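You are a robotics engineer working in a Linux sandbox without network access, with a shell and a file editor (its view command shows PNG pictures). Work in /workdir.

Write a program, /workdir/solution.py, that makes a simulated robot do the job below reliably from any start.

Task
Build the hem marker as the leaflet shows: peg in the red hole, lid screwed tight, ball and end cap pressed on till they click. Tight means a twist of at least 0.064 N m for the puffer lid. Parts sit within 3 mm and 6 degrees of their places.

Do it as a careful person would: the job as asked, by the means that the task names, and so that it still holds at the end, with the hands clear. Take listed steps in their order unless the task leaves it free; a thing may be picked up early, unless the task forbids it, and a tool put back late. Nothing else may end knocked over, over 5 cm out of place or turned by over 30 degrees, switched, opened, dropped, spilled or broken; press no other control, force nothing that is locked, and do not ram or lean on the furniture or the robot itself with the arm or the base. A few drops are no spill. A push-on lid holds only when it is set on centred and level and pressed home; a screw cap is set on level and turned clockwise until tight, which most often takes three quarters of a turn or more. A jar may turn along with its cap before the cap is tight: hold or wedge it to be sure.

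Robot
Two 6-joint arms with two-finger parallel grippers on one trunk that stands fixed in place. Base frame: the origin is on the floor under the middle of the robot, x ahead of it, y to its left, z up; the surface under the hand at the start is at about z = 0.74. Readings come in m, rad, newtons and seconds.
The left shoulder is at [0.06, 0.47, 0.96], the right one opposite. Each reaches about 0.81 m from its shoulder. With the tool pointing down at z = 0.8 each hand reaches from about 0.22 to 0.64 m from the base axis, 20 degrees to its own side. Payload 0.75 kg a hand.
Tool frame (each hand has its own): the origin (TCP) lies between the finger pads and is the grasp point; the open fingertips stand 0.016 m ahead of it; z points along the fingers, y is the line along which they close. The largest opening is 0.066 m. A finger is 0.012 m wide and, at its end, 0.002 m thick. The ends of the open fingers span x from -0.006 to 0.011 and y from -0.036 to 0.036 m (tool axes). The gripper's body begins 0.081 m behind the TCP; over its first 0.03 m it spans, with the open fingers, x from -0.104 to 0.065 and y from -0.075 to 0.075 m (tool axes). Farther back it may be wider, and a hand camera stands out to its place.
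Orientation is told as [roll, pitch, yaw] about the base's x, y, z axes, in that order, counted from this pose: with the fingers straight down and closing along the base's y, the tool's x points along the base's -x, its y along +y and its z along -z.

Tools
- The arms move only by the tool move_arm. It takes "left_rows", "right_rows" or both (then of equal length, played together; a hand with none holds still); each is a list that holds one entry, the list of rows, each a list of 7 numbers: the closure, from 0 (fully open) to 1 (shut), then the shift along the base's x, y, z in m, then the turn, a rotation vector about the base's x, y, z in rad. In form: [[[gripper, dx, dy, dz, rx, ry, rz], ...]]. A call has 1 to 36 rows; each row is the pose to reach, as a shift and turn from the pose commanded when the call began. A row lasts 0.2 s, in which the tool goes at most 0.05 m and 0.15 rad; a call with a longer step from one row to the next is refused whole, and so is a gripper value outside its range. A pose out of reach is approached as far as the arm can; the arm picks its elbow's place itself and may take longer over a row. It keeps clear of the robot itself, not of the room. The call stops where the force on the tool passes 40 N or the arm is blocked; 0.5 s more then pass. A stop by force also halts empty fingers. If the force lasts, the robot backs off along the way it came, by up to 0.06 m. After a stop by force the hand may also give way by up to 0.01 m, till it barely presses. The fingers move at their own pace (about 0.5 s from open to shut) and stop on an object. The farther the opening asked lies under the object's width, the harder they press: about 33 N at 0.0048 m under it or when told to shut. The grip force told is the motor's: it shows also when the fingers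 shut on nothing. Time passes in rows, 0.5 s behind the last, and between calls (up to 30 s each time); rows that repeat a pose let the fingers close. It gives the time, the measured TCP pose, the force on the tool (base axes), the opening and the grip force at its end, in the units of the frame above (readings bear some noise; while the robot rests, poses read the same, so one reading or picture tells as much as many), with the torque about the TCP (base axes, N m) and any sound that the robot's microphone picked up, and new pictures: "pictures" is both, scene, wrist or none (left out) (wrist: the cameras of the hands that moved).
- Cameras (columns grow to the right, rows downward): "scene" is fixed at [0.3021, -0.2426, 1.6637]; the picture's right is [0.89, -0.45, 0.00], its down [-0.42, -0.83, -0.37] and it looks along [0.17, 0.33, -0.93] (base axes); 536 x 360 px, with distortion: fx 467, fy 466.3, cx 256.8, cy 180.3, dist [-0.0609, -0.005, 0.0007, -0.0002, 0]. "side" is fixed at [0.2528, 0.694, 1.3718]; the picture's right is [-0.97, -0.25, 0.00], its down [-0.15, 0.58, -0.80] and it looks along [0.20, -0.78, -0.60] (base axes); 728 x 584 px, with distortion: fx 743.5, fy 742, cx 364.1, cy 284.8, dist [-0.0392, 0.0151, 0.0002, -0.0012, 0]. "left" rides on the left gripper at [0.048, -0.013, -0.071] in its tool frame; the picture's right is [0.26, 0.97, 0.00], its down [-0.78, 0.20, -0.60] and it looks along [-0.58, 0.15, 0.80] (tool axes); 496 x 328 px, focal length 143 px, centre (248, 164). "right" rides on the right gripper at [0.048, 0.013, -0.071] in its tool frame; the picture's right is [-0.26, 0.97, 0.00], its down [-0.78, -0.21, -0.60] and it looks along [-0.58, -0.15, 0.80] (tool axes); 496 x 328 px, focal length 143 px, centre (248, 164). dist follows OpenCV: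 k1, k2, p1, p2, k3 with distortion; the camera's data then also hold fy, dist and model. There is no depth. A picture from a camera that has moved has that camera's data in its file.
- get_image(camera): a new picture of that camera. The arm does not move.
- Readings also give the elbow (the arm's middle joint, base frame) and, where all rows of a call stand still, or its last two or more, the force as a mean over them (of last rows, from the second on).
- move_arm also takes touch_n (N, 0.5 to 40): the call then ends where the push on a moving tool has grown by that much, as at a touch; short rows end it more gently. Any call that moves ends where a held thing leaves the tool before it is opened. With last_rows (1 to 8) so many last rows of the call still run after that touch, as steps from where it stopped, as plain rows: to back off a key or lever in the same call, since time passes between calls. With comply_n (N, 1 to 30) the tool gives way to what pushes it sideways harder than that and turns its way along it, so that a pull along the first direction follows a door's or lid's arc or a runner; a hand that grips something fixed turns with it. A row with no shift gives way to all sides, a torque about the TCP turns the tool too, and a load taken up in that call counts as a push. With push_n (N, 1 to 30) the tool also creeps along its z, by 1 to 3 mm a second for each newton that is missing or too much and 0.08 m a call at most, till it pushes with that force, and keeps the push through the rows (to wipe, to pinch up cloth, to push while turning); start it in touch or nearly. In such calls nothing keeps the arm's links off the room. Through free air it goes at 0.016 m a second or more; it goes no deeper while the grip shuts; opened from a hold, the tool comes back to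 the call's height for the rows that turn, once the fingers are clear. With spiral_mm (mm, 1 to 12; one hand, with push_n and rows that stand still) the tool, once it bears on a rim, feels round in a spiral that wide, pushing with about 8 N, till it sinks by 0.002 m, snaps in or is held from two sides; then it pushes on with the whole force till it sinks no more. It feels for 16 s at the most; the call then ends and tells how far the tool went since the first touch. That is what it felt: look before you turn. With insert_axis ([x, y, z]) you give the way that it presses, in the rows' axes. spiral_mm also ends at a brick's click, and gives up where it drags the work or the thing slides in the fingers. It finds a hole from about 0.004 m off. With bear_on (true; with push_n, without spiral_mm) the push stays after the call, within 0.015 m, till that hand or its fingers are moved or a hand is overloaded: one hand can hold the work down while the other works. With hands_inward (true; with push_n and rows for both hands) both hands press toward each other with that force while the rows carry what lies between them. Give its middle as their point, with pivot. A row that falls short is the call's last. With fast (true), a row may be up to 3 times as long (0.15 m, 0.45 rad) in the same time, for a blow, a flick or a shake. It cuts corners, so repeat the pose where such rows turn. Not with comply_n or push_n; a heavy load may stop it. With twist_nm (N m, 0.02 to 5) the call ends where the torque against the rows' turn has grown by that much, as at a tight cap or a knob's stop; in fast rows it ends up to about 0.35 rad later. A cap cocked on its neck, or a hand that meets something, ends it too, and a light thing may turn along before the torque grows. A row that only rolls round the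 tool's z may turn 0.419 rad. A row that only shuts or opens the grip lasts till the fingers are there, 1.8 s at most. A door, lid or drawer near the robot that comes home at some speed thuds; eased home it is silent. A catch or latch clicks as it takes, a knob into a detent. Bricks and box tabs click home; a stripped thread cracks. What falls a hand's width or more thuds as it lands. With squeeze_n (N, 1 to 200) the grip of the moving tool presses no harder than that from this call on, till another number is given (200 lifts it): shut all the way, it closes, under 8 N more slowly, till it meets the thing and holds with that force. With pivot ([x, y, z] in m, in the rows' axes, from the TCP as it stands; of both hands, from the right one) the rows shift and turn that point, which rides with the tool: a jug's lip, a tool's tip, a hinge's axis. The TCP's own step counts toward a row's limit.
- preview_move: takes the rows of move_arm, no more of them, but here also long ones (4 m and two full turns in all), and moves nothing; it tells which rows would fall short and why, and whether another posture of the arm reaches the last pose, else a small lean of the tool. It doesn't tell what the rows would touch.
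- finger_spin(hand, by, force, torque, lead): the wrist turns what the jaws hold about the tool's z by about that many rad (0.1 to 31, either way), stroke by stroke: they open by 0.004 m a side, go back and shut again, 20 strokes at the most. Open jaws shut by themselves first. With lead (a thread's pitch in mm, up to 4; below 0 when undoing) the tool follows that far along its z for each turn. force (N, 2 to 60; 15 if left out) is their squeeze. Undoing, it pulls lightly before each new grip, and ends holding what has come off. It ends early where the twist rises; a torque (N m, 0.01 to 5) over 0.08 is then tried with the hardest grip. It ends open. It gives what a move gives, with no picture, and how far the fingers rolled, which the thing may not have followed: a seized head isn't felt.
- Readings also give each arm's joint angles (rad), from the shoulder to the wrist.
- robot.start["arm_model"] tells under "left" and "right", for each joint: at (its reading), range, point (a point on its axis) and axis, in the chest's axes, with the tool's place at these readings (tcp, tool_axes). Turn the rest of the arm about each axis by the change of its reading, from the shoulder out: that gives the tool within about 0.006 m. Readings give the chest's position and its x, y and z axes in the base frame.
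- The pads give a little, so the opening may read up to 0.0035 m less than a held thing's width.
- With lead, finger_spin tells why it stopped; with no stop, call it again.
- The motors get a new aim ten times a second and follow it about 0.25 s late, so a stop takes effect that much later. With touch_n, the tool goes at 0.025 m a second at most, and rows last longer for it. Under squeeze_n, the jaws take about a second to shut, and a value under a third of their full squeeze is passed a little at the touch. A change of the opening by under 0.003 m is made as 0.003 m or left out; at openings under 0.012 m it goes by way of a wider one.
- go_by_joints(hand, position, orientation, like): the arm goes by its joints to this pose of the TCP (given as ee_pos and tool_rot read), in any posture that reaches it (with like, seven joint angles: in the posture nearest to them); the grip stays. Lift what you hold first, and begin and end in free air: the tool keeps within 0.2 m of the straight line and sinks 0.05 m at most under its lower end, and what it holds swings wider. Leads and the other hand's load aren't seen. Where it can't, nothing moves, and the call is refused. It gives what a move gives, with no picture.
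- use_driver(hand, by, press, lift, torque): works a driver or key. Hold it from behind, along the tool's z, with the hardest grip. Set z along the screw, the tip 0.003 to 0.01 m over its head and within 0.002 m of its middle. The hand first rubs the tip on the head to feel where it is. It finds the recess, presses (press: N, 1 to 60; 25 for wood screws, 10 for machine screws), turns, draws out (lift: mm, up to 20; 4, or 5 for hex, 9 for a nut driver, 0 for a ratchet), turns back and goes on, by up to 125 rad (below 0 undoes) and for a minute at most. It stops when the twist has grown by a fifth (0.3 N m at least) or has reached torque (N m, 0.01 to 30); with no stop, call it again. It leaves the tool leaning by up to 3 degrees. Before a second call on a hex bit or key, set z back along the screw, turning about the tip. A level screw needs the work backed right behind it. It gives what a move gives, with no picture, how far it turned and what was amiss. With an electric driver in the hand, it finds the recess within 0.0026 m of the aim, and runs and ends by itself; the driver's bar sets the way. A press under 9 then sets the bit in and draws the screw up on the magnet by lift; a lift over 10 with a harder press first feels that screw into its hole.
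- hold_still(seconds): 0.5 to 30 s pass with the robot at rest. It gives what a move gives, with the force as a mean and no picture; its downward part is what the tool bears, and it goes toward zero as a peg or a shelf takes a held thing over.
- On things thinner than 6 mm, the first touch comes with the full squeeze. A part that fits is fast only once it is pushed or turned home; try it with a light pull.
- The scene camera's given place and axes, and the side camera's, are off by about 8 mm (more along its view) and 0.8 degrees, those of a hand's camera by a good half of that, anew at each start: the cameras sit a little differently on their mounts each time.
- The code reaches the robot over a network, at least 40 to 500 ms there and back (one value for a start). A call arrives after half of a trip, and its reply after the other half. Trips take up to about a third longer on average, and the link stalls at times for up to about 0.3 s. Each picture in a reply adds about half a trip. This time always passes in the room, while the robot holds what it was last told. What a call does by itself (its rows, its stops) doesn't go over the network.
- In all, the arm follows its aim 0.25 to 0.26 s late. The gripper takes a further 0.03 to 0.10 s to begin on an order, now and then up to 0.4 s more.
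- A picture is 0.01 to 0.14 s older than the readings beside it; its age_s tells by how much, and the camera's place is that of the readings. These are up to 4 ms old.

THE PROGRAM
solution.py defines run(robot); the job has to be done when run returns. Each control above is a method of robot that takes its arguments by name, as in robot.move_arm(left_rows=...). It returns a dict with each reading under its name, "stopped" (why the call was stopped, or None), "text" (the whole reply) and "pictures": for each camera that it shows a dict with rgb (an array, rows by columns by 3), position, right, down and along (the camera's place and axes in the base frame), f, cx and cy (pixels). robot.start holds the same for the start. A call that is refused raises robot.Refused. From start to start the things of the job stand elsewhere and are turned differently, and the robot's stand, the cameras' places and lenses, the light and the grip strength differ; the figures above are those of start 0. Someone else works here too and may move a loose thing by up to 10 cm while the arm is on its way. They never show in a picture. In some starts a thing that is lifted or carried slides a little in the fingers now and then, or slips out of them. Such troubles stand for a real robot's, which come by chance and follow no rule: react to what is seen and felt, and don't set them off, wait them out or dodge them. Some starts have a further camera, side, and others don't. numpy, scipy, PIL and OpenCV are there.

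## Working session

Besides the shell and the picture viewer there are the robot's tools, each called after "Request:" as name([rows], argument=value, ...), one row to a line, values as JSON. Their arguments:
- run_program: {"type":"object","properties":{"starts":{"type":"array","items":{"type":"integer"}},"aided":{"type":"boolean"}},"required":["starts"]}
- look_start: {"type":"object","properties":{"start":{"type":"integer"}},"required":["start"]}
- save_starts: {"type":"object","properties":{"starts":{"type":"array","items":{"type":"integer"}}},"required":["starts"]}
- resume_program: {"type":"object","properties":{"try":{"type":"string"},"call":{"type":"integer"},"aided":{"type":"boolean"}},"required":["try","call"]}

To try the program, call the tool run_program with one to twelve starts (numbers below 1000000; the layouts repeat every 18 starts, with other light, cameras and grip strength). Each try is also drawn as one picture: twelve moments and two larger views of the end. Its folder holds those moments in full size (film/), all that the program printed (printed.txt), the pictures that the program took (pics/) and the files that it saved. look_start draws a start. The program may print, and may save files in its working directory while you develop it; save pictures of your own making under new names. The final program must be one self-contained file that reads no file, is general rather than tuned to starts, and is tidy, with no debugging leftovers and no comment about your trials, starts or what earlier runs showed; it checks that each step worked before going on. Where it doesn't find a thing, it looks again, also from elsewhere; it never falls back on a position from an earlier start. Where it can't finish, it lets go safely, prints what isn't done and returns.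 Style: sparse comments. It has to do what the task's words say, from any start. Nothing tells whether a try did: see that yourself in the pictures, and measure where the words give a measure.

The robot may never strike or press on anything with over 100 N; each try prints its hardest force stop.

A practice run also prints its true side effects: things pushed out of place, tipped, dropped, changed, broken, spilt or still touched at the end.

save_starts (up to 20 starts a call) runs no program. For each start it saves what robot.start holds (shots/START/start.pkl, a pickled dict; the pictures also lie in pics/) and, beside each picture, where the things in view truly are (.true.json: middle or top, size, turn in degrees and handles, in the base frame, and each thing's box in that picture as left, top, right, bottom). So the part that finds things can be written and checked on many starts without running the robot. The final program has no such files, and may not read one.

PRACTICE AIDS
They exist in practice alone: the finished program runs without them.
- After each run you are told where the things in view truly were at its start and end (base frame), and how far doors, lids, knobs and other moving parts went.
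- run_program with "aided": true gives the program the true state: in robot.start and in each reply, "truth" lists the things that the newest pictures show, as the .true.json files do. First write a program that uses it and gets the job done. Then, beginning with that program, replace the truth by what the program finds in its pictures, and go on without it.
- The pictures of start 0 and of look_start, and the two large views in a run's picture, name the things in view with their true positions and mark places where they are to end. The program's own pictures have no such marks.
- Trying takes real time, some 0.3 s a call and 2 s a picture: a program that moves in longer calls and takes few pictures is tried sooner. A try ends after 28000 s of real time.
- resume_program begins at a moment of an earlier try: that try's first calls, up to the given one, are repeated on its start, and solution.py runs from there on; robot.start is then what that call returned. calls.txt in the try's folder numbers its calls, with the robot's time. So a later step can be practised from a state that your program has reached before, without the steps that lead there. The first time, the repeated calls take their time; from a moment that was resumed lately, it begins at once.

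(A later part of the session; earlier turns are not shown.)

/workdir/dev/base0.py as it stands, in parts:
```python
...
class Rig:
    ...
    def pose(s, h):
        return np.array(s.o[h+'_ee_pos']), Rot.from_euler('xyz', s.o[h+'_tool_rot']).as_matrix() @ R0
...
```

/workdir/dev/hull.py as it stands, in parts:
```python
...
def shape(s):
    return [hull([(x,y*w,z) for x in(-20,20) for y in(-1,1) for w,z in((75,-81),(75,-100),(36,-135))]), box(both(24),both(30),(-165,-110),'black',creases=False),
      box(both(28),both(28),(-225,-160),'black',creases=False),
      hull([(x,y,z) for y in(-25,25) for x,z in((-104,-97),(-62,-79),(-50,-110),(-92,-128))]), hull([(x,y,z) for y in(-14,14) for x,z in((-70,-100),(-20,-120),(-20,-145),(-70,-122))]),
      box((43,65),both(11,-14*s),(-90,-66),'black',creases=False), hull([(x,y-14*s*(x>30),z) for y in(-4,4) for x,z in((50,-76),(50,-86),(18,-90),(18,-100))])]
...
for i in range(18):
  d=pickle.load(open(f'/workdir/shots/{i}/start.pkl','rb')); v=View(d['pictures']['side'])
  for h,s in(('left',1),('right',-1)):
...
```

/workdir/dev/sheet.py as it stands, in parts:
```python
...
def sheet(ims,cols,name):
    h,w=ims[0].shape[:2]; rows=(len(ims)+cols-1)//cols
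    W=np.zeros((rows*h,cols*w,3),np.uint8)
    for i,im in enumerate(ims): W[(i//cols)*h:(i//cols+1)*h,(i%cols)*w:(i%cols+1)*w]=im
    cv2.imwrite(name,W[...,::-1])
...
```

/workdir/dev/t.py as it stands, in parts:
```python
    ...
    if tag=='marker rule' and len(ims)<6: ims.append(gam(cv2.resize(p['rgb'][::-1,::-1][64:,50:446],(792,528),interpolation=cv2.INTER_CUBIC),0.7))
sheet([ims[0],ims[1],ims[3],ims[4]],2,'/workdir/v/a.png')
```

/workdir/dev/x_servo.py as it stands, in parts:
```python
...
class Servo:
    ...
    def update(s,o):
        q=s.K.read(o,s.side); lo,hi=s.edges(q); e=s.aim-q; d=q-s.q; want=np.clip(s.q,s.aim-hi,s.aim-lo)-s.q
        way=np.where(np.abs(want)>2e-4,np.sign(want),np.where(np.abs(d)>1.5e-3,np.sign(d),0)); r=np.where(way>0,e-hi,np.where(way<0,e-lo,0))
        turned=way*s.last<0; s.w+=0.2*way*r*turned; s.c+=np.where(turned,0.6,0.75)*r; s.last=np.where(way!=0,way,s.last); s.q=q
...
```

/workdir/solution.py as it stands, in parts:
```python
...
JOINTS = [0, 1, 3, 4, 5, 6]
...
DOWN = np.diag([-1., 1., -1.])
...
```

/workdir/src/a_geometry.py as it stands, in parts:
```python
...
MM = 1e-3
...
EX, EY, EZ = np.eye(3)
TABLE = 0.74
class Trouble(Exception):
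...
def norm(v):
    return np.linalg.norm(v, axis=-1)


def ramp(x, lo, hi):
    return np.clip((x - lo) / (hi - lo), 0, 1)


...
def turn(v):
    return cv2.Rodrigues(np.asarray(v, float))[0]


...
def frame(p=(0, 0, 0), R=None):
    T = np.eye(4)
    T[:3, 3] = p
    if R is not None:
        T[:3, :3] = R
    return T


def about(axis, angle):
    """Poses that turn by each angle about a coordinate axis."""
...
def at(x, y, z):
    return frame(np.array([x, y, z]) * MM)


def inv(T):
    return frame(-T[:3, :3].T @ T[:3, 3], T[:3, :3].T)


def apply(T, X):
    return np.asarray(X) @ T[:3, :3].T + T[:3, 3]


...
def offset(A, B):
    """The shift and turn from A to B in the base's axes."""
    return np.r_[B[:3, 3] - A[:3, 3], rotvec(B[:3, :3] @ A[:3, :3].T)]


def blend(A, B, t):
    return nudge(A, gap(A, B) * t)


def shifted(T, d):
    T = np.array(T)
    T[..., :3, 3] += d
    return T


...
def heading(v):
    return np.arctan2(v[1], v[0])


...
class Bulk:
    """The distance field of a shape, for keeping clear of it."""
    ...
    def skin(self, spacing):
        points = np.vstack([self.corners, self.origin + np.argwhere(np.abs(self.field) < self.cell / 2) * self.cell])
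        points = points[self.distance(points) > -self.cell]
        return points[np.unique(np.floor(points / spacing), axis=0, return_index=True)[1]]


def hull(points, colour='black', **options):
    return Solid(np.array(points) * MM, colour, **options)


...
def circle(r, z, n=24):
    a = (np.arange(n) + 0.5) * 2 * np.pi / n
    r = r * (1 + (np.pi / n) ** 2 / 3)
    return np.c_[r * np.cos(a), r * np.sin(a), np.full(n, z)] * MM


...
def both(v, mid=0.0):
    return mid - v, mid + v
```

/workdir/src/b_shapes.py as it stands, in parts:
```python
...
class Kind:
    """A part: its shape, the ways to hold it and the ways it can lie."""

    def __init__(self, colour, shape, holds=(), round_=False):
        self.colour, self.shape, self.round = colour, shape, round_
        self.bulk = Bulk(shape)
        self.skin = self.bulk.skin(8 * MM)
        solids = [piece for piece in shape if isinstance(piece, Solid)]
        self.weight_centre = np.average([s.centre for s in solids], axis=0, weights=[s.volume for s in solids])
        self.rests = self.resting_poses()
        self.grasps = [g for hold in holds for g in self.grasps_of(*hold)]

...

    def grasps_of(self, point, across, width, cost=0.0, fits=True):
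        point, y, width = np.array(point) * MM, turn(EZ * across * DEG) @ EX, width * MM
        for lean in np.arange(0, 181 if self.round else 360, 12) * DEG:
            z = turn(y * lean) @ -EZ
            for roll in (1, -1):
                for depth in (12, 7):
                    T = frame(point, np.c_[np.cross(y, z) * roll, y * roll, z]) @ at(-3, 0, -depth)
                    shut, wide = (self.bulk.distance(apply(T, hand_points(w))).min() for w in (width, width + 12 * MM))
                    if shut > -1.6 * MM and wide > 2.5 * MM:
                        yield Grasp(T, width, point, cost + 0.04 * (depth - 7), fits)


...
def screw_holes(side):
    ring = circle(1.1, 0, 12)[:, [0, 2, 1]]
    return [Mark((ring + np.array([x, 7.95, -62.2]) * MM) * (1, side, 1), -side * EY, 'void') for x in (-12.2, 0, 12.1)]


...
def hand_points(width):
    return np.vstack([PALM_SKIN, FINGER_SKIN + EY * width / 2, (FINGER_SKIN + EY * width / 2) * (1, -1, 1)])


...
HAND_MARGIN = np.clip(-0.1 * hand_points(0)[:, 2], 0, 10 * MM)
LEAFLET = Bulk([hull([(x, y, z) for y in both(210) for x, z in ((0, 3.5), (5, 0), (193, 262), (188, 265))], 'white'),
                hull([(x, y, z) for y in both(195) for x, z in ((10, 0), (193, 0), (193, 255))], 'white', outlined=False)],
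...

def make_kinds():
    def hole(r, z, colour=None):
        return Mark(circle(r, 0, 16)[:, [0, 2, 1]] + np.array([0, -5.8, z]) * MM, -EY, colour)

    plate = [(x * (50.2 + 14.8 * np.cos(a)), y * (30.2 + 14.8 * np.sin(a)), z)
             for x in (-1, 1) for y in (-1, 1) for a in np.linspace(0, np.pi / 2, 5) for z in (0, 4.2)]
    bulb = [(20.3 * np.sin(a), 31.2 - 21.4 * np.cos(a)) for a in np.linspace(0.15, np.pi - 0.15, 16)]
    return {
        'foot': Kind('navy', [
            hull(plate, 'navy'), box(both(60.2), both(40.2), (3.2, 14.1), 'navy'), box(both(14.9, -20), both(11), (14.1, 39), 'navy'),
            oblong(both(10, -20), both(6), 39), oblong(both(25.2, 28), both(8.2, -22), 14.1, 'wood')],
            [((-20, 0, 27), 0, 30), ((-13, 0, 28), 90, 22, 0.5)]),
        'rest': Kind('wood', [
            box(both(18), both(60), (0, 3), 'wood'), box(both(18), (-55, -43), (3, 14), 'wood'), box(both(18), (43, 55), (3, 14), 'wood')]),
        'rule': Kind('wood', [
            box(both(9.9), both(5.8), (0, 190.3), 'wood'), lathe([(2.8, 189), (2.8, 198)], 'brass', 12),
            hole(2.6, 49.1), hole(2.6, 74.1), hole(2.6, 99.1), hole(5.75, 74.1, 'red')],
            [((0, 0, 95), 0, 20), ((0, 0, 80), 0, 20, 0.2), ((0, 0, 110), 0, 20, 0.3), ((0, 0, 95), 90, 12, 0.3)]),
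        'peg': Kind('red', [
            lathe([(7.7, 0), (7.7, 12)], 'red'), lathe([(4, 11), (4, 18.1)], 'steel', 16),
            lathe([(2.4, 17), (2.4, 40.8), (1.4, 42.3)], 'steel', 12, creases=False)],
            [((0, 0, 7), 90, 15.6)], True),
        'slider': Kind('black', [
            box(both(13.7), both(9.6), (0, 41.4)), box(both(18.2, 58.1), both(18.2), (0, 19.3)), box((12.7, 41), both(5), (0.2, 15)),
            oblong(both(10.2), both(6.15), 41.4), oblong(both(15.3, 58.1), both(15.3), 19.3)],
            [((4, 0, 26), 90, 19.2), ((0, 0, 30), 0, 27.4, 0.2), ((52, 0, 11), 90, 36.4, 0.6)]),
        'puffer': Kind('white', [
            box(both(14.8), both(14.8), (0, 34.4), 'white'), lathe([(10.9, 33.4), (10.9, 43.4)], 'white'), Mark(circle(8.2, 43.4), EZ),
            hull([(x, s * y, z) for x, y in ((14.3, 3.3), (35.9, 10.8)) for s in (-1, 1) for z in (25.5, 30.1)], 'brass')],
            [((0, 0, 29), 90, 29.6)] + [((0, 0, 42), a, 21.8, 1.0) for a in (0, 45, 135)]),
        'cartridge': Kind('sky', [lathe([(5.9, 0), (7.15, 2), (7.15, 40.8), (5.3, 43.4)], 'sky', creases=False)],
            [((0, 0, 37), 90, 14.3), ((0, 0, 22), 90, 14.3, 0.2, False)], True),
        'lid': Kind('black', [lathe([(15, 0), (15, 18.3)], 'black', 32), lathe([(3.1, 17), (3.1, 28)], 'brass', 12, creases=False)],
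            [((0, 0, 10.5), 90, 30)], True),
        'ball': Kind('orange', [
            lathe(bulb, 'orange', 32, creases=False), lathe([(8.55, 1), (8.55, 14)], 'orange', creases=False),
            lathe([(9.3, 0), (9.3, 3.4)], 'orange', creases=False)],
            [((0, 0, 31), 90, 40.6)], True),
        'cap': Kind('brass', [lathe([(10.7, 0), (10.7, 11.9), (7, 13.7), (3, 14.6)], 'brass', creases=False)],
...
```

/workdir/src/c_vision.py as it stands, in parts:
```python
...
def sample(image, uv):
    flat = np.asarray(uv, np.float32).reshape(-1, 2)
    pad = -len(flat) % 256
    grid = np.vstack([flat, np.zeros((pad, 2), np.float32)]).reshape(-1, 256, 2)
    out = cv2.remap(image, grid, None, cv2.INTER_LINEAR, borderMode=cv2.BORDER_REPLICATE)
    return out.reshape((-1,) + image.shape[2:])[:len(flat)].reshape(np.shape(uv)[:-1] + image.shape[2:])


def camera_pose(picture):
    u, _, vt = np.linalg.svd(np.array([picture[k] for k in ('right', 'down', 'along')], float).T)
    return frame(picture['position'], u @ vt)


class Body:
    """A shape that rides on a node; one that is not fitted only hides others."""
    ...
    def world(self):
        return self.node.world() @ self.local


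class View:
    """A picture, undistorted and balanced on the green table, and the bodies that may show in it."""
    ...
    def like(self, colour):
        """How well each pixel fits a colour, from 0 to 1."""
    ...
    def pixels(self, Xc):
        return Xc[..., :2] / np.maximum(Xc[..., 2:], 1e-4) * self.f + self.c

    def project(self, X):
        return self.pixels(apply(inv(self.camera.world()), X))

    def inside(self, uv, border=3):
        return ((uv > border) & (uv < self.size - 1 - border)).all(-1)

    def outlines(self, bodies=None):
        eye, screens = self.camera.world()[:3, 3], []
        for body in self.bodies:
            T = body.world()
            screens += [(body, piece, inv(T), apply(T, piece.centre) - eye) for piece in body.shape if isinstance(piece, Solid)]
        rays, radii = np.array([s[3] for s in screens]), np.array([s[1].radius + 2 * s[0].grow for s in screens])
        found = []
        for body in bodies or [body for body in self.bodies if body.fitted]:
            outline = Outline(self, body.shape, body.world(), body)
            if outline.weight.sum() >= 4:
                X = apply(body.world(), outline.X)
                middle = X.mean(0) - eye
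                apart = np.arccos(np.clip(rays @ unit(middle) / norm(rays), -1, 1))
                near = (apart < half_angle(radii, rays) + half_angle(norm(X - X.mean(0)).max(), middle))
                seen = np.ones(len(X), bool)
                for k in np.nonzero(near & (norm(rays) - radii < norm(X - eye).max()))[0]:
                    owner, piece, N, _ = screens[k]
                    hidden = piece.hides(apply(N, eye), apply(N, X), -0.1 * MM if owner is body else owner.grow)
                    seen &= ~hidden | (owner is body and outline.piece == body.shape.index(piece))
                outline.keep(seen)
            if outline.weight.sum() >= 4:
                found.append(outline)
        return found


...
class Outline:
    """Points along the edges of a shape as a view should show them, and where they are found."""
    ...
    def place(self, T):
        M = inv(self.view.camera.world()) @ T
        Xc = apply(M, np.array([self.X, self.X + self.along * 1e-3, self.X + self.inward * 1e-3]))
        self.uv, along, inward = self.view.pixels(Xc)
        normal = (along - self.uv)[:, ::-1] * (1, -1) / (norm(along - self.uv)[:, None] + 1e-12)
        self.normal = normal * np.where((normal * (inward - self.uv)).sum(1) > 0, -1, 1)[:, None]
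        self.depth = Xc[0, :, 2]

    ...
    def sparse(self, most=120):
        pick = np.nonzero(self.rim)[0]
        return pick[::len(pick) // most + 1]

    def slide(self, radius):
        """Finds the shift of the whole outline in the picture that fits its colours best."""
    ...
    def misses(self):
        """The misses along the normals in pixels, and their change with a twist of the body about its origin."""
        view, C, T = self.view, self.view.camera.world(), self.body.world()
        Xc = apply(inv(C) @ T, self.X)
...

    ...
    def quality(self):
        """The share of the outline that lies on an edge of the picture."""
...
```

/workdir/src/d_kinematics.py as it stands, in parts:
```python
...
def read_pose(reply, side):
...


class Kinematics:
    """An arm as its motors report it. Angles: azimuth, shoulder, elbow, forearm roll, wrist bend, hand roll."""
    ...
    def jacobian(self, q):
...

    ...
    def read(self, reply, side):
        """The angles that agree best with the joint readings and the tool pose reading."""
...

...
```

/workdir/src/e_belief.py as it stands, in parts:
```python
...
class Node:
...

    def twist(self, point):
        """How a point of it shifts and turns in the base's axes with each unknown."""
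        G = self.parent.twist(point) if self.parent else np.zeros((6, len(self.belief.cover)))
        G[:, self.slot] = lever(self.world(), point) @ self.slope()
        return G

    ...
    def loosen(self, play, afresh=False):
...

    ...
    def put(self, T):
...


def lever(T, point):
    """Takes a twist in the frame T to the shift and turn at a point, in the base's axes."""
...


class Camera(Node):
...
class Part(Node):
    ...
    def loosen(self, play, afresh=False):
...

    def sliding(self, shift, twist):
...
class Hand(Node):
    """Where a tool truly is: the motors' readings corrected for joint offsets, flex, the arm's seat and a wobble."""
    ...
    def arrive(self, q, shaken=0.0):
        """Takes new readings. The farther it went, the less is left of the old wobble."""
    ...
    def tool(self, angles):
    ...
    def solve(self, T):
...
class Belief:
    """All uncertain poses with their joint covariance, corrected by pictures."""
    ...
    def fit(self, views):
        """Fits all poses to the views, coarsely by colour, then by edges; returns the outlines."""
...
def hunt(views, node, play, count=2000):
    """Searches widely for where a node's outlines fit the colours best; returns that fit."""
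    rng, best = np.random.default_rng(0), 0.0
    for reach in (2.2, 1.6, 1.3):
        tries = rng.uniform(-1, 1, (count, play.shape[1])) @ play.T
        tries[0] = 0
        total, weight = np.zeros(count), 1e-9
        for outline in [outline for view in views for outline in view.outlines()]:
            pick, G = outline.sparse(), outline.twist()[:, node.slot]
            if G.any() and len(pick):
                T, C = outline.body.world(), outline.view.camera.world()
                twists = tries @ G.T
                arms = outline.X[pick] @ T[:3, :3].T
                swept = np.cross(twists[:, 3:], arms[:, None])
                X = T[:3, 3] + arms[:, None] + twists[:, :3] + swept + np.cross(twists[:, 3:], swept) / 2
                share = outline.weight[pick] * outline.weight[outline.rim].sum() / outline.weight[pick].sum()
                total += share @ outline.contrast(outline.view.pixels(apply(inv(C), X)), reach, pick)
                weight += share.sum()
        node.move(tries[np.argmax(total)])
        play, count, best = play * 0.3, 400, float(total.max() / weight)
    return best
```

```bash
cd /workdir; cat > src/f_arm.py <<'E'


# ---------------------------------------------------------------- arms

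FULL_WIDTH = 66 * MM


class Arm:
    """An arm with its hand and camera. Its joints sag and stick, so the aims lead the wanted angles."""
    SAG = np.array([0, -2.7, -2.5, -6, -6.5, 0]) * 1e-3

    def __init__(self, belief, start, side):
        self.side, self.kinematics = side, Kinematics(start, side)
        self.hand = Hand(belief, self.kinematics, self.kinematics.read(start, side))
        mount = inv(read_pose(start, side)) @ camera_pose(start['pictures'][side])
        self.camera = Camera(belief, mount, 4.5, 0.3, self.hand)
        self.aim, self.width, self.closure = self.hand.q, start[side + '_width'], 0.0
        self.drift, self.slack, self.way = np.zeros((3, 6))
        self.held = self.grasp = None
        self.home = frame((0.28, 1.04 * self.kinematics.shoulder[1], 1.04), DOWN)

    def band(self, q):
        """The least and the most by which the aim can differ from angles at rest."""
        load = self.kinematics.load(q)
        middle = self.SAG * load + self.drift
        half = np.maximum(np.array([5, 1.5 + 1.4 * abs(load[1]), 6.5, 2.4, 1.3, 5]) * 1e-3 + self.slack, 5e-4)
        return middle - half, middle + half

    def aims_along(self, path):
        q, aim, aims = self.hand.q, self.aim, []
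        for goal in map(self.hand.reading, path):
            lo, hi = self.band(goal)
            moves = np.abs(goal - q) > 2e-4
            aim = np.where(moves, goal + np.where(goal > q, hi, lo), np.clip(aim, q + lo, q + hi))
            if not aims:
                aims.append(aim - np.where(moves, goal - q, 0))
            q = np.where(moves, goal, q)
            aims.append(aim)
        return np.array(aims)

    def aims_to_shift(self, shift, point):
        """Aims that shift a point on the hand without asking for a turn, which the motors follow most finely."""
        kinematics, q = self.kinematics, self.hand.q
        lo, hi = self.band(q)
        slope = (lever(frame(self.hand.T[:3, 3]), point) @ kinematics.jacobian(self.hand.angles))[:3]
        back, asked = np.linalg.inv(kinematics.jacobian(self.aim))[:, :3], np.array(shift, float)
        for _ in range(150):
            aim = self.aim + back @ asked
            asked += 0.6 * (shift - slope @ (np.clip(q, aim - hi, aim - lo) - q))
        steps = 2 + int(norm(shift) / (3 * MM))
        return kinematics.solve(np.array([shifted(kinematics.tool(self.aim), asked * t) for t in ease(steps)]))[0]

    def eased(self, path, pace):
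        """Angles for each row along a path, starting and ending gently."""
        path = np.array(path)
        steps = np.linspace(0, len(path) - 1, 25)
        dense = np.array([np.interp(steps, range(len(path)), joint) for joint in path.T]).T
        cost = np.r_[0, np.cumsum(self.stride(dense) + 1e-9)]
        marks = ease(int(1.5 * cost[-1] / pace) + 2) * cost[-1]
        return np.array([np.interp(marks, cost, joint) for joint in dense.T]).T

    def stride(self, angles):
        """The steps between angles as shares of the longest row."""
        T = self.kinematics.tool(angles)
        turning = np.arccos(np.clip(((T[1:, :3, :3] * T[:-1, :3, :3]).sum((1, 2)) - 1) / 2, -1, 1))
        joints = np.abs(np.diff(angles, axis=0)).max(1)
        return np.max([norm(np.diff(T[:, :3, 3], axis=0)) / 0.048, turning / 0.145, joints / 0.2], axis=0)

    def note(self, reply, driven, free):
        """Takes new readings, and learns from how the joints followed through free air."""
        q, old = self.kinematics.read(reply, self.side), self.hand.q
        if driven and reply['stopped']:
            self.aim = q
        elif driven and free:
            lo, hi = self.band(q)
            asked = np.clip(old, self.aim - hi, self.aim - lo) - old
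            way = np.where(np.abs(asked) > 2e-4, np.sign(asked), np.sign(q - old) * (np.abs(q - old) > 1.5e-3))
            miss = (self.aim - q - np.where(way > 0, hi, lo)) * (way != 0)
            reverses = way * self.way < 0
            self.slack = self.slack + 0.15 * way * miss * reverses
            self.drift = self.drift + 0.5 * miss
            self.way = np.where(way != 0, way, self.way)
        self.hand.arrive(q, 0.0 if free else 1.0)
        self.width, self.force = reply[self.side + '_width'], np.array(reply[self.side + '_wrist_force'])

    def fingers(self, width=None):
        return [(FINGERS[side], frame(EY * side * (self.width if width is None else width) / 2)) for side in (1, -1)]

    def bulks(self, angles=None):
        links = self.hand.links(self.hand.angles if angles is None else angles)
        found = [(PALM, links[6]), (FOREARM, links[2])] + [(bulk, links[6] @ T) for bulk, T in self.fingers()]
        return found + ([(self.held.kind.bulk, links[6] @ self.held.T)] if self.held else [])

    def screens(self, own):
        """The bodies with which it hides things from a camera."""
        links = inv(self.hand.T) @ self.hand.links(self.hand.angles)
        found = [Body(bulk.shape, self.hand, T, False, (1.2 if own else 2.5) * MM) for bulk, T in self.fingers()]
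        if not own:
            found += [Body(shape, self.hand, links[k], False, 4 * MM) for shape, k in ((PALM.shape, 6), (FOREARM.shape, 2), (UPPER_ARM, 1))]
        return found

    def strain(self, T):
        """Angles for tool poses and how awkward they are; infinite where out of reach."""
        angles, reach = self.hand.solve(T)
        q, (lo, hi) = angles - self.hand.fault[:6], self.kinematics.limits
        spare = np.minimum(q - lo, hi - q).min(-1)
        cost = 2 * ramp(reach, 0.52, 0.578) ** 2 + 2 * ramp(q[..., 4], 0.65, 0.22) ** 2 + ramp(spare, 0.4, 0.05) ** 2
        return angles, np.where((reach < 0.578) & (q[..., 4] > 0.22) & (q[..., 4] < 1.95) & (spare > 0.05), cost, np.inf)


def ease(steps):
    t = np.arange(1, steps + 1) / steps
    return t * t * (3 - 2 * t)
E
cat > src/g_planning.py <<'E'


# ---------------------------------------------------------------- planning

class Ground:
    """The tables seen from above: where the green top lies, and how high unknown things beside it may stand."""
    CELL, CORNER = 4 * MM, np.array([0.0, -0.9])
    GRID = np.dstack([*(np.mgrid[0:250, 0:450] * CELL + CORNER[:, None, None]), np.full((250, 450), TABLE)])

    def __init__(self, view):
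        self.green, self.bare = np.zeros((2,) + self.GRID.shape[:2], bool)
        self.add(view)

    def seen(self, view, image, height=0.0):
        Xc = apply(inv(view.camera.world()), self.GRID + EZ * height)
        uv = view.pixels(Xc)
        return sample(image, uv) * (view.inside(uv, 2) & (Xc[..., 2] > 0.03) & (uv.size > 0))

    def add(self, view):
        def patches(colour):
            return cv2.morphologyEx((self.seen(view, view.like(colour)) > 0.5).astype(np.uint8), cv2.MORPH_OPEN, np.ones((5, 5)))

        _, label, stats, _ = cv2.connectedComponentsWithStats(patches('table') | self.green)
        if len(stats) < 2:
            raise Trouble('the green table is not in view')
        self.green = label == 1 + np.argmax(stats[1:, cv2.CC_STAT_AREA])
        self.bare |= cv2.erode(patches('wood'), np.ones((3, 3))) > 0
        self.top = cv2.fillConvexPoly(np.zeros(label.shape, np.uint8), cv2.convexHull(cv2.findNonZero(self.green.astype(np.uint8))), 1) > 0
        self.inset = distance_transform_edt(self.top) * self.CELL
        x, y = self.GRID[..., 0], self.GRID[..., 1]
        unknown = (y < y[self.top].min()) & (x > x[self.top].min() - 0.03) & ~self.bare
        self.height = TABLE - 1.5 * MM + np.clip(3 * distance_transform_edt(unknown) * self.CELL - 0.02, 0, 0.125)
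        self.height[(x < 0.17) & (np.abs(y) < 0.7)] = 0.88
        self.height[x > 0.78] = 1.3

    def lookup(self, grid, X):
        cells = ((X[..., :2] - self.CORNER) / self.CELL + 0.5).astype(int)
        return grid.take(np.ravel_multi_index((cells[..., 0], cells[..., 1]), grid.shape, mode='clip'))


class Room:
    """What an arm has to keep clear of."""

    def __init__(self, ground, bulks):
        self.ground, self.bulks = ground, bulks

    def distance(self, X):
        flat = X.reshape(-1, 3)
        room = np.minimum(flat[:, 2] - self.ground.lookup(self.ground.height, flat), 0.05)
        for bulk, T in self.bulks:
            corners = apply(T, bulk.corners)
            lo, hi = corners.min(0) - bulk.pad, corners.max(0) + bulk.pad
            near = np.nonzero((flat[:, 2] < hi[2]) & (flat[:, 2] > lo[2]))[0]
            for k in (1, 0):
                value = flat[near, k]
                near = near[(value > lo[k]) & (value < hi[k])]
            room[near] = np.minimum(room[near], bulk.distance(apply(inv(T), flat[near])))
        return room.reshape(X.shape[:-1])

    def clearance(self, arm, angles, width, load=None):
        """For each set of angles, how far the hand, its load and the forearm stay from everything."""
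        points, margin, out = hand_points(0), HAND_MARGIN, []
        spread = np.r_[np.zeros(len(PALM_SKIN)), np.repeat([0.5, -0.5], len(FINGER_SKIN))]
        if load is not None:
            points, margin, spread = np.vstack([points, load]), *(np.pad(v, (0, len(load))) for v in (margin, spread))
        margin, width = np.r_[margin, np.full(len(FOREARM_SKIN), 0.01)], np.broadcast_to(width, len(angles))
        for k in range(0, len(angles), 200):
            links = arm.hand.links(angles[k:k + 200]).swapaxes(-1, -2)
            local = points + np.multiply.outer(width[k:k + 200], np.outer(spread, EY))
            X = np.hstack([P @ links[:, j, :3, :3] + links[:, j, 3:, :3] for P, j in ((local, 6), (FOREARM_SKIN, 2))])
            out.append((self.distance(X) - margin).min(1))
        return np.concatenate(out + [np.zeros(0)])

    def judge(self, arm, ways, widths, load=None):
        """The cost of short ways of the tool (..., poses, 4, 4), by reach and by room; widths are per pose."""
        angles, cost = arm.strain(ways)
        steady = (np.abs(np.diff(angles, axis=-2)) < 0.9).all((-1, -2))
        cost = np.where(steady, (cost.max(-1) + cost[..., 0]) / 2, np.inf)
        widths, least = np.broadcast_to(widths, angles.shape[:-1]), np.full(cost.shape, np.inf)
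        for k in range(ways.shape[-3]):
            alive = np.isfinite(cost) & (least > 3 * MM)
            least[alive] = np.minimum(least[alive], self.clearance(arm, angles[alive, k], widths[alive, k], load))
        return np.where(least > 3 * MM, cost + 1.5 * ramp(least, 9 * MM, 3 * MM) ** 2, np.inf)

    def route(self, arm, goal, width):
        """Sets of angles that lead from where the arm is to the goal in straight, free steps."""
        load = apply(arm.held.T, arm.held.kind.skin) if arm.held else None
        ends, rng = np.array([arm.hand.angles, goal]), np.random.default_rng(0)
        tools, room = arm.hand.tool(ends), self.clearance(arm, ends, width, load)
        drawn, cost = arm.strain(np.array([shifted(T @ at(0, 0, -back), EZ * up * MM) for T in tools
                                           for back, up in ((50, 0), (0, 50), (50, 50), (0, 110), (90, 90))]))
        raised = [end - np.eye(6)[1] * lift for end in ends for lift in (0.12, 0.3, 0.5)]
        mixed = ends[0] + (ends[1] - ends[0]) * rng.uniform(0, 1, (30, 6)) + rng.uniform([-.4, -.7, 0, 0, 0, 0], [.4, 0, .6, 0, .3, 0], (30, 6))
        stops = np.vstack([drawn[np.isfinite(cost)], raised, mixed, arm.hand.solve(arm.home)[0]])
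        stops = stops[(stops > arm.kinematics.limits[0] + 0.1).all(1) & (stops < arm.kinematics.limits[1] - 0.1).all(1) & (stops[:, 4] < 1.95)]
        stops = np.vstack([ends, stops[self.clearance(arm, stops, width, load) > 10 * MM]])
        length = norm((stops[:, None] - stops) * (0.55, 0.55, 0.4, 0.2, 0.25, 0.11))
        weight, tried = length + 0.05, set()
        while True:
            total, before = dijkstra(weight, indices=0, return_predecessors=True)
            if np.isinf(total[1]):
                raise Trouble(f'no free way for the {arm.side} arm')
            chain = [1]
            while chain[0]:
                chain.insert(0, before[chain[0]])
            for i, j in [edge for edge in zip(chain, chain[1:]) if edge not in tried]:
                tried |= {(i, j), (j, i)}
                angles = np.linspace(stops[i], stops[j], int(length[i, j] / (10 * MM)) + 3)
                gone = norm(arm.hand.tool(angles)[:, None, :3, 3] - tools[:, :3, 3])
                if (self.clearance(arm, angles, width, load) < (room - 2.5 * MM + 0.12 * gone).min(1).clip(max=10 * MM)).any():
                    weight[i, j] = weight[j, i] = np.inf
                    break
            else:
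                return stops[chain]
E
```

```text
(no output)
```

```bash
cd /workdir; python3 - <<'E'
import re
s=open('src/g_planning.py').read()
s=s.replace(" & (uv.size > 0))",")").replace("(view.inside(uv, 2) & (Xc[..., 2] > 0.03))","(view.inside(uv, 2) & (Xc[..., 2] > 0.03))")
open('src/g_planning.py','w').write(s)
s=open('src/e_belief.py').read()
s=s.replace('''    def twist(self, point):
''','''    def rides_on(self, other):
        return self is other or bool(self.parent and self.parent.rides_on(other))

    def twist(self, point):
''')
s=s.replace('''        for outline in [outline for view in views for outline in view.outlines()]:
            pick, G = outline.sparse(), outline.twist()[:, node.slot]
            if G.any() and len(pick):
''','''        for outline in [outline for view in views for outline in view.outlines(node)]:
            pick, G = outline.sparse(), outline.twist()[:, node.slot]
            if len(pick):
''').replace("np.zeros(count), 1e-9","np.zeros(count), 6.0")
open('src/e_belief.py','w').write(s)
s=open('src/c_vision.py').read()
s=s.replace('''    def outlines(self, bodies=None):
''','''    def outlines(self, mover=None):
        """The visible outlines of all fitted bodies, or of those that a given node moves in the picture."""
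''').replace('''        for body in bodies or [body for body in self.bodies if body.fitted]:
''','''        for body in self.bodies:
            if not body.fitted or mover and body.node.rides_on(mover) == self.camera.rides_on(mover):
                continue
''').replace('''    def outlines(self, mover''','''    def unexplained(self):
        """1 where no known body covers the picture."""
        mask, to_camera = np.ones(self.size[::-1], np.uint8), inv(self.camera.world())
        for body in self.bodies:
            for piece in body.shape:
                Xc = apply(to_camera @ body.world(), piece.points)
                if Xc[:, 2].min() > 0.01:
                    cv2.fillConvexPoly(mask, cv2.convexHull(self.pixels(Xc).round().astype(np.int32)), 0)
        return cv2.erode(mask, np.ones((3, 3)))

    def outlines(self, mover''')
open('src/c_vision.py','w').write(s)
s=open('src/b_shapes.py').read()
s=s.replace('''    def __init__(self, colour, shape, holds=(), round_=False):
        self.colour, self.shape, self.round = colour, shape, round_
        self.bulk = Bulk(shape)
        self.skin = self.bulk.skin(8 * MM)
''','''    def __init__(self, colour, shape, holds=(), round_=False, cell=1.6 * MM):
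        self.colour, self.shape, self.round = colour, shape, round_
        self.bulk = Bulk(shape, cell, 20 * MM + 3 * cell)
        self.skin = self.bulk.skin(5 * cell)
''')
s=s.replace('''    def grasps_of(''','''    def steadiness(self, T):
        """The slope on which it would tip over, lying like T."""
        X = apply(T, self.bulk.corners) - apply(T, self.weight_centre)
        feet = X[X[:, 2] < X[:, 2].min() + 0.1 * MM]
        return (feet @ circle(1 / MM, 0).T).max(0).min() / -feet[0, 2]

    def alike(self, T, count=18):
        """The poses that look like T and may differ in how the part can be taken from the table."""
        if not self.round:
            return T[None]
        if abs(T[2, 2]) > 0.95:
            return T @ about(2, np.arange(count) * 2 * np.pi / count)
        return T @ about(2, heading(T[2]) + np.array([0, np.pi]))

    def grasps_of(''')
i=s.index('LEAFLET = Bulk'); j=s.index('def make_kinds')
s=s[:i]+'\n\n'+s[j:]
s=s.replace('''    return {
        'foot\'''','''    return {
        'leaflet': Kind('white', [
            hull([(x, y, z) for y in both(210) for x, z in ((0, 3.5), (5, 0), (193, 262), (188, 265))], 'white'),
            hull([(x, y, z) for y in both(195) for x, z in ((10, 0), (193, 0), (193, 255))], 'white', outlined=False)], cell=6 * MM),
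        'foot\'''')
s=s.replace("[((-20, 0, 27), 0, 30), ((-13, 0, 28), 90, 22, 0.5)]),","[((-20, 0, 27), 0, 30), ((-13, 0, 28), 90, 22, 0.5)], cell=2 * MM),")
s=s.replace("(3, 14), 'wood')]),","(3, 14), 'wood')], cell=2 * MM),")
open('src/b_shapes.py','w').write(s)
E
cat > src/h_workshop.py <<'E'


# ---------------------------------------------------------------- moving and looking

class Workshop:
    """The robot with what it believes of the things on the table."""

    def __init__(self, robot):
        self.robot, self.belief, start = robot, Belief(), robot.start
        self.arms = [Arm(self.belief, start, side) for side in ('left', 'right')]
        self.cameras = {name: Camera(self.belief, camera_pose(picture), 9, 0.7)
                        for name, picture in start['pictures'].items() if name in ('scene', 'side')}
        self.fixed = list(self.cameras)
        self.cameras.update({arm.side: arm.camera for arm in self.arms})
        self.parts = {name: Part(self.belief, name, kind) for name, kind in make_kinds().items()}
        self.ground, self.views, self.clicks = None, [], 0

    def other(self, arm):
        return self.arms[arm is self.arms[0]]

    def room(self, arm=None, without=()):
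        """The surroundings of an arm; with none given, the table and its things alone."""
        bulks = [(part.kind.bulk, part.world()) for part in self.parts.values()
                 if part.known and part not in without and not any(part.rides_on(a.hand) for a in self.arms)]
        return Room(self.ground, bulks + (self.other(arm).bulks() if arm else []))

    def note(self, reply, driven, free=True):
        for arm in self.arms:
            arm.note(reply, arm is driven, free or arm is not driven)
        self.clicks += 'click' in reply['text']
        return reply

    def play(self, arm, aims, rest=1, free=True, **options):
        """Sends aims as rows, in as many calls as it takes, unless one is stopped."""
        path = [arm.aim]
        for aim, stride in zip(aims, arm.stride(np.vstack([arm.aim, aims]))):
            path += list(np.linspace(path[-1], aim, int(stride) + 2)[1:])
        path = path[1:] + path[-1:] * rest
        while True:
            rows = np.array([offset(arm.kinematics.tool(arm.aim), T) for T in arm.kinematics.tool(path[:36])])
            rows = rows[np.maximum.accumulate(norm(rows[:, 3:])) < 2.2]
            order = {arm.side + '_rows': [[[float(arm.closure), *row] for row in rows.tolist()]]}
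            reply = self.robot.move_arm(**order, **options)
            arm.aim, path = path[len(rows) - 1], path[len(rows):]
            if self.note(reply, arm, free)['stopped'] or not path:
                return reply

    def follow(self, arm, path, **options):
        reply = self.play(arm, arm.aims_along(path), **options)
        if reply['stopped'] and options.get('free', True):
            raise Trouble(f'the {arm.side} arm was stopped: {reply["stopped"]}')
        return reply

    def travel(self, arm, T, width=None, pace=0.75):
        """Goes to a pose by a free way."""
        if width is not None:
            arm.closure = np.clip(1 - width / FULL_WIDTH, 0, 1)
        stops = self.room(arm).route(arm, arm.hand.solve(T)[0], max(arm.width, width or 0))
        self.follow(arm, np.vstack([arm.eased(pair, pace) for pair in zip(stops, stops[1:])]))

    def glide(self, arm, *poses, pace=0.15, **options):
        """Goes through poses in straight lines."""
        paths, start, angles = [], arm.hand.T, arm.hand.angles
        for T in poses:
            line = arm.hand.solve(np.array([blend(start, T, t) for t in np.linspace(0, 1, 7)[1:]]))[0]
            line = np.unwrap(np.vstack([angles, line]), axis=0)
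            paths.append(arm.eased(line, pace))
            start, angles = T, line[-1]
        return self.follow(arm, np.vstack(paths), **options)

    def shift(self, arm, by, point=None, **options):
        return self.play(arm, arm.aims_to_shift(by, arm.hand.T[:3, 3] if point is None else point), **options)

    def grip(self, arm, width, rest=3, **options):
        arm.closure = np.clip(1 - width / FULL_WIDTH, 0, 1)
        return self.play(arm, arm.aim[None], rest, False, **options)

    def park(self, arm):
        if norm(offset(arm.hand.T, arm.home)[:3]) > 0.05:
            self.travel(arm, arm.home)

    def view(self, name):
        bodies = [Body(part.kind.shape, part, fitted=bool(part.kind.grasps)) for part in self.parts.values() if part.known]
        bodies += [body for arm in self.arms for body in arm.screens(arm.side == name)]
        return View(self.robot.get_image(camera=name)['pictures'][name], self.cameras[name], bodies)

    def look(self, *names):
        """Corrects the belief by new pictures."""
        self.views = [self.view(name) for name in names]
        self.refit()

    def refit(self):
        self.outlines = self.belief.fit(self.views)

    def seen(self, part):
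        """How well a part's outlines met the last pictures, and how long they are."""
        mine = [outline for outline in self.outlines if outline.body.node is part]
        weights = np.array([outline.weight.sum() for outline in mine])
        return (weights @ [outline.quality() for outline in mine] / weights.sum(), weights.sum()) if mine else (0.0, 0.0)

    # ---- finding things

    def survey(self):
        for arm in self.arms:
            arm.aim = arm.kinematics.solve(arm.home)[0]
            like = np.zeros(7)
            like[JOINTS] = arm.kinematics.sign * (arm.aim - arm.kinematics.zero)
            self.note(self.robot.go_by_joints(hand=arm.side, position=arm.home[:3, 3].tolist(), orientation=[0, 0, 0], like=like.tolist()), arm, False)
        self.look(*self.fixed)
        self.ground = Ground(self.views[0])
        self.find_leaflet(self.views[0])
        self.find_missing()
        for arm in self.arms:
            for k, T in enumerate(self.lookouts(arm)[:2]):
                self.travel(arm, T)
                if k == 0:
                    self.calibrate(arm)
                self.look(arm.side)
                self.find_missing()
            self.park(arm)
        self.look(*self.fixed)
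        self.ground = Ground(self.views[0])
        for view in self.views[1:]:
            self.ground.add(view)
        self.find_leaflet(self.views[0])
        self.find_missing()

    @staticmethod
    def lookouts(arm):
        side = np.sign(arm.home[1, 3])
        return [frame((x, y * side, z), turn(EZ * yaw * side) @ turn(-EY * lean) @ DOWN) for x, y, z, yaw, lean in (
            (0.36, 0.17, 0.93, -0.3, 0.0), (0.47, 0.24, 0.9, -1.5, 0.3), (0.42, 0.1, 0.9, 0.5, 0.1), (0.42, 0.12, 0.9, -2.2, -0.3))]

    def calibrate(self, arm):
        """Finds how the hand's camera sits from how it shows the fingers."""
        views = []
        for width in (20 * MM, 42 * MM, FULL_WIDTH):
            self.grip(arm, width, 4)
            views.append(self.view(arm.side))
            views[-1].bodies = [Body(shape, arm.hand, T, grow=0) for side, (bulk, T) in zip((1, -1), arm.fingers())
                                for shape in (bulk.shape, screw_holes(side))]
        axes = arm.hand.T[:3, :3]
        hunt(views, arm.camera, arm.camera.play((10, 10, 15), 0, axes), 4000)
        for view in views:
            view.bodies[0].fitted = view.bodies[2].fitted = False
        hunt(views, arm.camera, arm.camera.play((3, 3, 5), 0, axes), 5000)
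        for view in views:
            view.bodies[0].fitted = view.bodies[2].fitted = True
        arm.camera.loosen(arm.camera.play(0.5, 0.25), afresh=True)
        self.outlines = self.belief.fit(views)
        arm.camera.loosen(arm.camera.play(0.3, 0.05))

    def find_leaflet(self, view):
        leaflet, ground = self.parts['leaflet'], self.ground
        x, y = ground.GRID[..., 0], ground.GRID[..., 1]
        paper = ground.seen(view, view.like('white')) > 0.5
        paper &= (x > x[ground.top].min() + 0.18) & (y > y[ground.top].min()) & (y < y[ground.top].max() - 0.01)
        _, label, stats, _ = cv2.connectedComponentsWithStats(cv2.morphologyEx(paper.astype(np.uint8), cv2.MORPH_CLOSE, np.ones((3, 3))))
        if len(stats) < 2:
            raise Trouble('the leaflet is not in view')
        paper = label == 1 + np.argmax(stats[1:, cv2.CC_STAT_AREA])
        edge = x[np.argmax(paper.sum(1) * ground.CELL > 0.2), 0]
        ends = np.percentile(y[paper & (np.abs(x - edge - 0.012) < 0.01)], (1, 99))
        leaflet.put(frame((edge, ends.mean(), TABLE)))
        leaflet.known, bodies = True, view.bodies
        view.bodies = [Body(leaflet.kind.shape, leaflet)] + [body for body in bodies if body.node is not leaflet]
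        hunt([view], leaflet, leaflet.play((15, 30, 0), (0, 0, 3)))
        view.bodies[0].fitted = False

    def find_missing(self):
        missing = [part for part in self.parts.values() if part.kind.grasps and not part.known]
        if sum([self.find(self.parts[name], self.first_rests(name)) for name in SEARCH_ORDER if self.parts[name] in missing]):
            self.refit()

    def first_rests(self, name):
        rests = self.parts[name].kind.rests
        if name == 'rule':
            return [shifted(max(rests, key=lambda T: -T[2, 1]), EZ * 14 * MM)]
        return [min(rests, key=lambda T: abs(T[2, 2] - 0.3))] if name == 'ball' else rests[:1]

    def guesses(self, view, kind, rests):
        """Poses on the table at which a part's outline fits patches of its colour, with how well."""
        like, found = view.like(kind.colour) * view.unexplained(), []
        size = (sum(getattr(piece, 'volume', 0) for piece in kind.shape) ** (1 / 3)) / self.ground.CELL
        eye = view.camera.world()[:3, 3]
        for rest in rests:
            middle = apply(rest, kind.weight_centre)
            top = self.ground.seen(view, like, middle[2] - TABLE) * self.ground.top
            blobs = cv2.GaussianBlur(top, (0, 0), 0.4 * size) - 0.6 * cv2.GaussianBlur(top, (0, 0), 1.2 * size)
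            if kind.bulk.radius > 0.08:
                blobs = cv2.GaussianBlur(top, (0, 0), 1.5 * size) * 3
            peaks = np.argwhere((blobs == cv2.dilate(blobs, np.ones((7, 7)))) & (blobs > max(0.08, 0.45 * blobs.max())))
            turns = 1 if kind.round and abs(rest[2, 2]) > 0.99 else int(np.clip(kind.bulk.radius / (2.2 * MM), 16, 40))
            for i, j in sorted(peaks, key=lambda peak: -blobs[tuple(peak)])[:3]:
                spot = np.r_[self.ground.GRID[i, j, :2], middle[2]]
                scale = view.f[0] / norm(spot - eye)
                for T in frame(spot) @ about(2, np.arange(turns) * 2 * np.pi / turns) @ shifted(rest, -middle):
                    outline = Outline(view, kind.shape, T)
                    score = outline.slide(max(3, scale * (6 * MM + 0.2 * kind.bulk.radius)))
                    if score > 0.1:
                        uv = view.project(spot) + outline.target[0] - outline.uv[0]
                        ray = view.camera.world()[:3, :3] @ np.r_[(uv - view.c) / view.f, 1]
                        found.append((score, shifted(T, eye + ray * (spot[2] - eye[2]) / ray[2] - spot)))
        return sorted(found, key=lambda guess: -guess[0])

    def find(self, part, rests):
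        """Searches the last pictures for a loose part."""
        for view in self.views:
            view.bodies = [body for body in view.bodies if not body.node.rides_on(part)]
        guesses, tried = [T for view in self.views for _, T in self.guesses(view, part.kind, rests)[:5]], []
        room, before, body = self.room(without=[p for p in self.parts.values() if p.rides_on(part)]), part.T, Body(part.kind.shape, part)
        for view in self.views:
            view.bodies.append(body)
        for T in guesses:
            part.put(T)
            if room.distance(apply(T, part.kind.weight_centre)[None])[0] > 4 * MM:
                tried.append((hunt(self.views, part, part.sliding(6, 9) * (1, 1, 0, 0, 0, 1), 300), part.T))
        score, part.T = max(tried, key=lambda one: one[0], default=(0, before))
        self.score = score
        if score < 0.22:
            part.T = before
            for view in self.views:
                view.bodies.remove(body)
            return False
        part.known = True
        part.loosen(part.sliding(25, 8), afresh=True)
        if part.name == 'ball':
            part.loosen(part.play(0, 3, pivot=apply(part.world(), part.kind.weight_centre)))
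        rest = self.parts['rest']
        if part.name == 'rule' and not rest.known:
            rest.parent, rest.known = part, True
            rest.T = frame(np.array([0, 20, 95]) * MM, turn(EX * np.pi / 2))
        return True


SEARCH_ORDER = ('foot', 'rule', 'ball', 'puffer', 'slider', 'lid', 'cartridge', 'cap', 'peg')
E
cat > dev/t_survey.py <<'E'
from lib import *
import time
G=load('a','b','c','d','e','f','g','h'); globals().update({k:v for k,v in G.items() if k[0]!='_'})
from truth import *
KINDS=make_kinds(); G['make_kinds']=lambda:KINDS
class Fake:
    def __init__(s,i): s.start=pickle.load(open(f'/workdir/shots/{i}/start.pkl','rb'))
    def get_image(s,camera): return s.start
ims=[]
for i in map(int,sys.argv[2:] or range(18)):
    w=Workshop(Fake(i)); t=time.process_time(); T=shots_truth(i)
    w.views=[w.view(n) for n in sys.argv[1].split(',')]; w.ground=Ground(w.views[0]); w.find_leaflet(w.views[0]); out=[]
    for n in SEARCH_ORDER:
        ok=w.find(w.parts[n],w.first_rests(n)); out.append((n,ok,w.score))
    w.refit(); E={n:err(w.parts[n],T) for n in SEARCH_ORDER}; m=np.median([e[:2] for n,e in E.items() if w.parts[n].known],0)
    print(i,'%.1fs'%(time.process_time()-t),' '.join(f'{n[:3]} {sc:.2f}'+('-' if not ok else '' if norm(E[n][:2]-m)<12 and abs(E[n][-1])<12 else '!!%d/%d'%(norm(E[n][:2]-m),E[n][-1])) for n,ok,sc in out), 'leaf',(err(w.parts['leaflet'],T)[:2]-m).round() if NM['leaflet'] in T else '')
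    v=w.views[0]; v.bodies[0].fitted=True; ims.append(overlay(G,v,v.outlines(),s=1))
sheet([cv2.resize(x,(536,360)) for x in ims[:12]],3,'/workdir/v/a.png')
E
cat > dev/truth.py <<'E'
import glob,json,numpy as np,cv2
NM={'foot':'marker foot','rule':'marker rule','peg':'height peg','slider':'marker slider','puffer':'chalk puffer','cartridge':'chalk cartridge','lid':'puffer lid','ball':'puffer ball','cap':'end cap','leaflet':'hem marker leaflet','rest':'rule rest'}
MID={'foot':(0,0,20),'rule':(0,0,99),'peg':(0,0,21.5),'slider':(31.5,0,21),'puffer':(10.5,0,22),'cartridge':(0,0,22),'lid':(0,0,14.5),'ball':(0,0,25),'cap':(0,0,8),'leaflet':(96.5,0,133),'rest':(0,0,7)}
def shots_truth(i):
    T={}
    for f in glob.glob(f'/workdir/shots/{i}/pics/*.true.json'):
        for x in json.load(open(f))['things']: T[x['name']]=x
    return T
def err(part,T):
    t=T.get(NM[part.name])
    if t is None: return np.zeros(4)
    W=part.world(); d=(W[:3,:3]@np.array(MID[part.name])*1e-3+W[:3,3]-t['centre'])*1e3
    yaw=np.degrees(np.arctan2(W[1,0],W[0,0]))
    if part.name=='ball': yaw=np.degrees(np.arctan2(-W[1,2],-W[0,2]))-90
    return np.r_[d,0 if part.kind.round and part.name!='ball' else (yaw-t['yaw']+180)%360-180]
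def overlay(G,view,outlines,box=None,s=2,g=0.6):
    x0,y0,x1,y1=box or (0,0,*view.size)
    M=np.array([[s,0,-s*x0+(s-1)/2],[0,s,-s*y0+(s-1)/2]],float)
    im=np.clip(cv2.warpAffine(view.rgb,M,(int(round((x1-x0)*s)),int(round((y1-y0)*s))),flags=cv2.INTER_CUBIC),0,255); im=(255*(im/255.)**g).astype(np.uint8).copy()
    for o in outlines:
        if o.view is view:
            o.place(o.body.world()); uv=np.round(o.uv@M[:,:2].T+M[:,2]).astype(int); hit=(np.abs(o.misses()[0])<0.9)&(o.trust>0.25*o.weight)|(not o.trust.any())
            for (u,v),h in zip(uv.tolist(),hit): cv2.rectangle(im,(u,v),(u+(s>2.5),v+(s>2.5)),(0,255,255) if h else (255,0,255),-1)
    return im
E
cd dev; python3 t_survey.py scene
```

```text
0 3.0s foo 0.55 rul 0.43 bal 0.58 puf 0.61 sli 0.47 lid 0.44!!438/0 car 0.61 cap 0.66 peg 0.27 leaf 
1 3.1s foo 0.56!!2/-179 rul 0.38 bal 0.60 puf 0.15- sli 0.56 lid 0.41!!129/0 car 0.45 cap 0.63 peg 0.21- leaf [-2. 52.]
2 2.9s foo 0.49!!1/179 rul 0.45 bal 0.52 puf 0.52 sli 0.52 lid 0.29!!307/0 car 0.30 cap 0.60 peg 0.00- leaf [ 0. -5.]
3 2.9s foo 0.50!!0/-179 rul 0.36!!8/179 bal 0.59 puf 0.65 sli 0.47 lid 0.47!!118/0 car 0.57 cap 0.68 peg 0.23 leaf [-0.  0.]
4 2.9s foo 0.57 rul 0.44 bal 0.70 puf 0.18- sli 0.25!!52/37 lid 0.51 car 0.19- cap 0.68 peg 0.20- leaf [-2. -8.]Traceback (most recent call last):
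  File "/workdir/dev/t_survey.py", line 12, in <module>
    w.views=[w.view(n) for n in sys.argv[1].split(',')]; w.ground=Ground(w.views[0]); w.find_leaflet(w.views[0]); out=[]
                                                                                      ~~~~~~~~~~~~~~^^^^^^^^^^^^
  File "/workdir/src/h_workshop.py", line 163, in find_leaflet
    ends = np.percentile(y[paper & (np.abs(x - edge - 0.012) < 0.01)], (1, 99))
    return _quantile_unchecked(
        a, q, axis, out, overwrite_input, method, keepdims, weights)
    return _ureduce(a,
                    func=_quantile_ureduce_func,
    ...<5 lines>...
                    overwrite_input=overwrite_input,
                    method=method)
    r = func(a, **kwargs)
    result = _quantile(arr,
                       quantiles=q,
    ...<2 lines>...
                       out=out,
                       weights=wgt)
    slices_having_nans = np.isnan(arr[-1, ...])
                                  ~~~^^^^^^^^^
IndexError: index -1 is out of bounds for axis 0 with size 0
```

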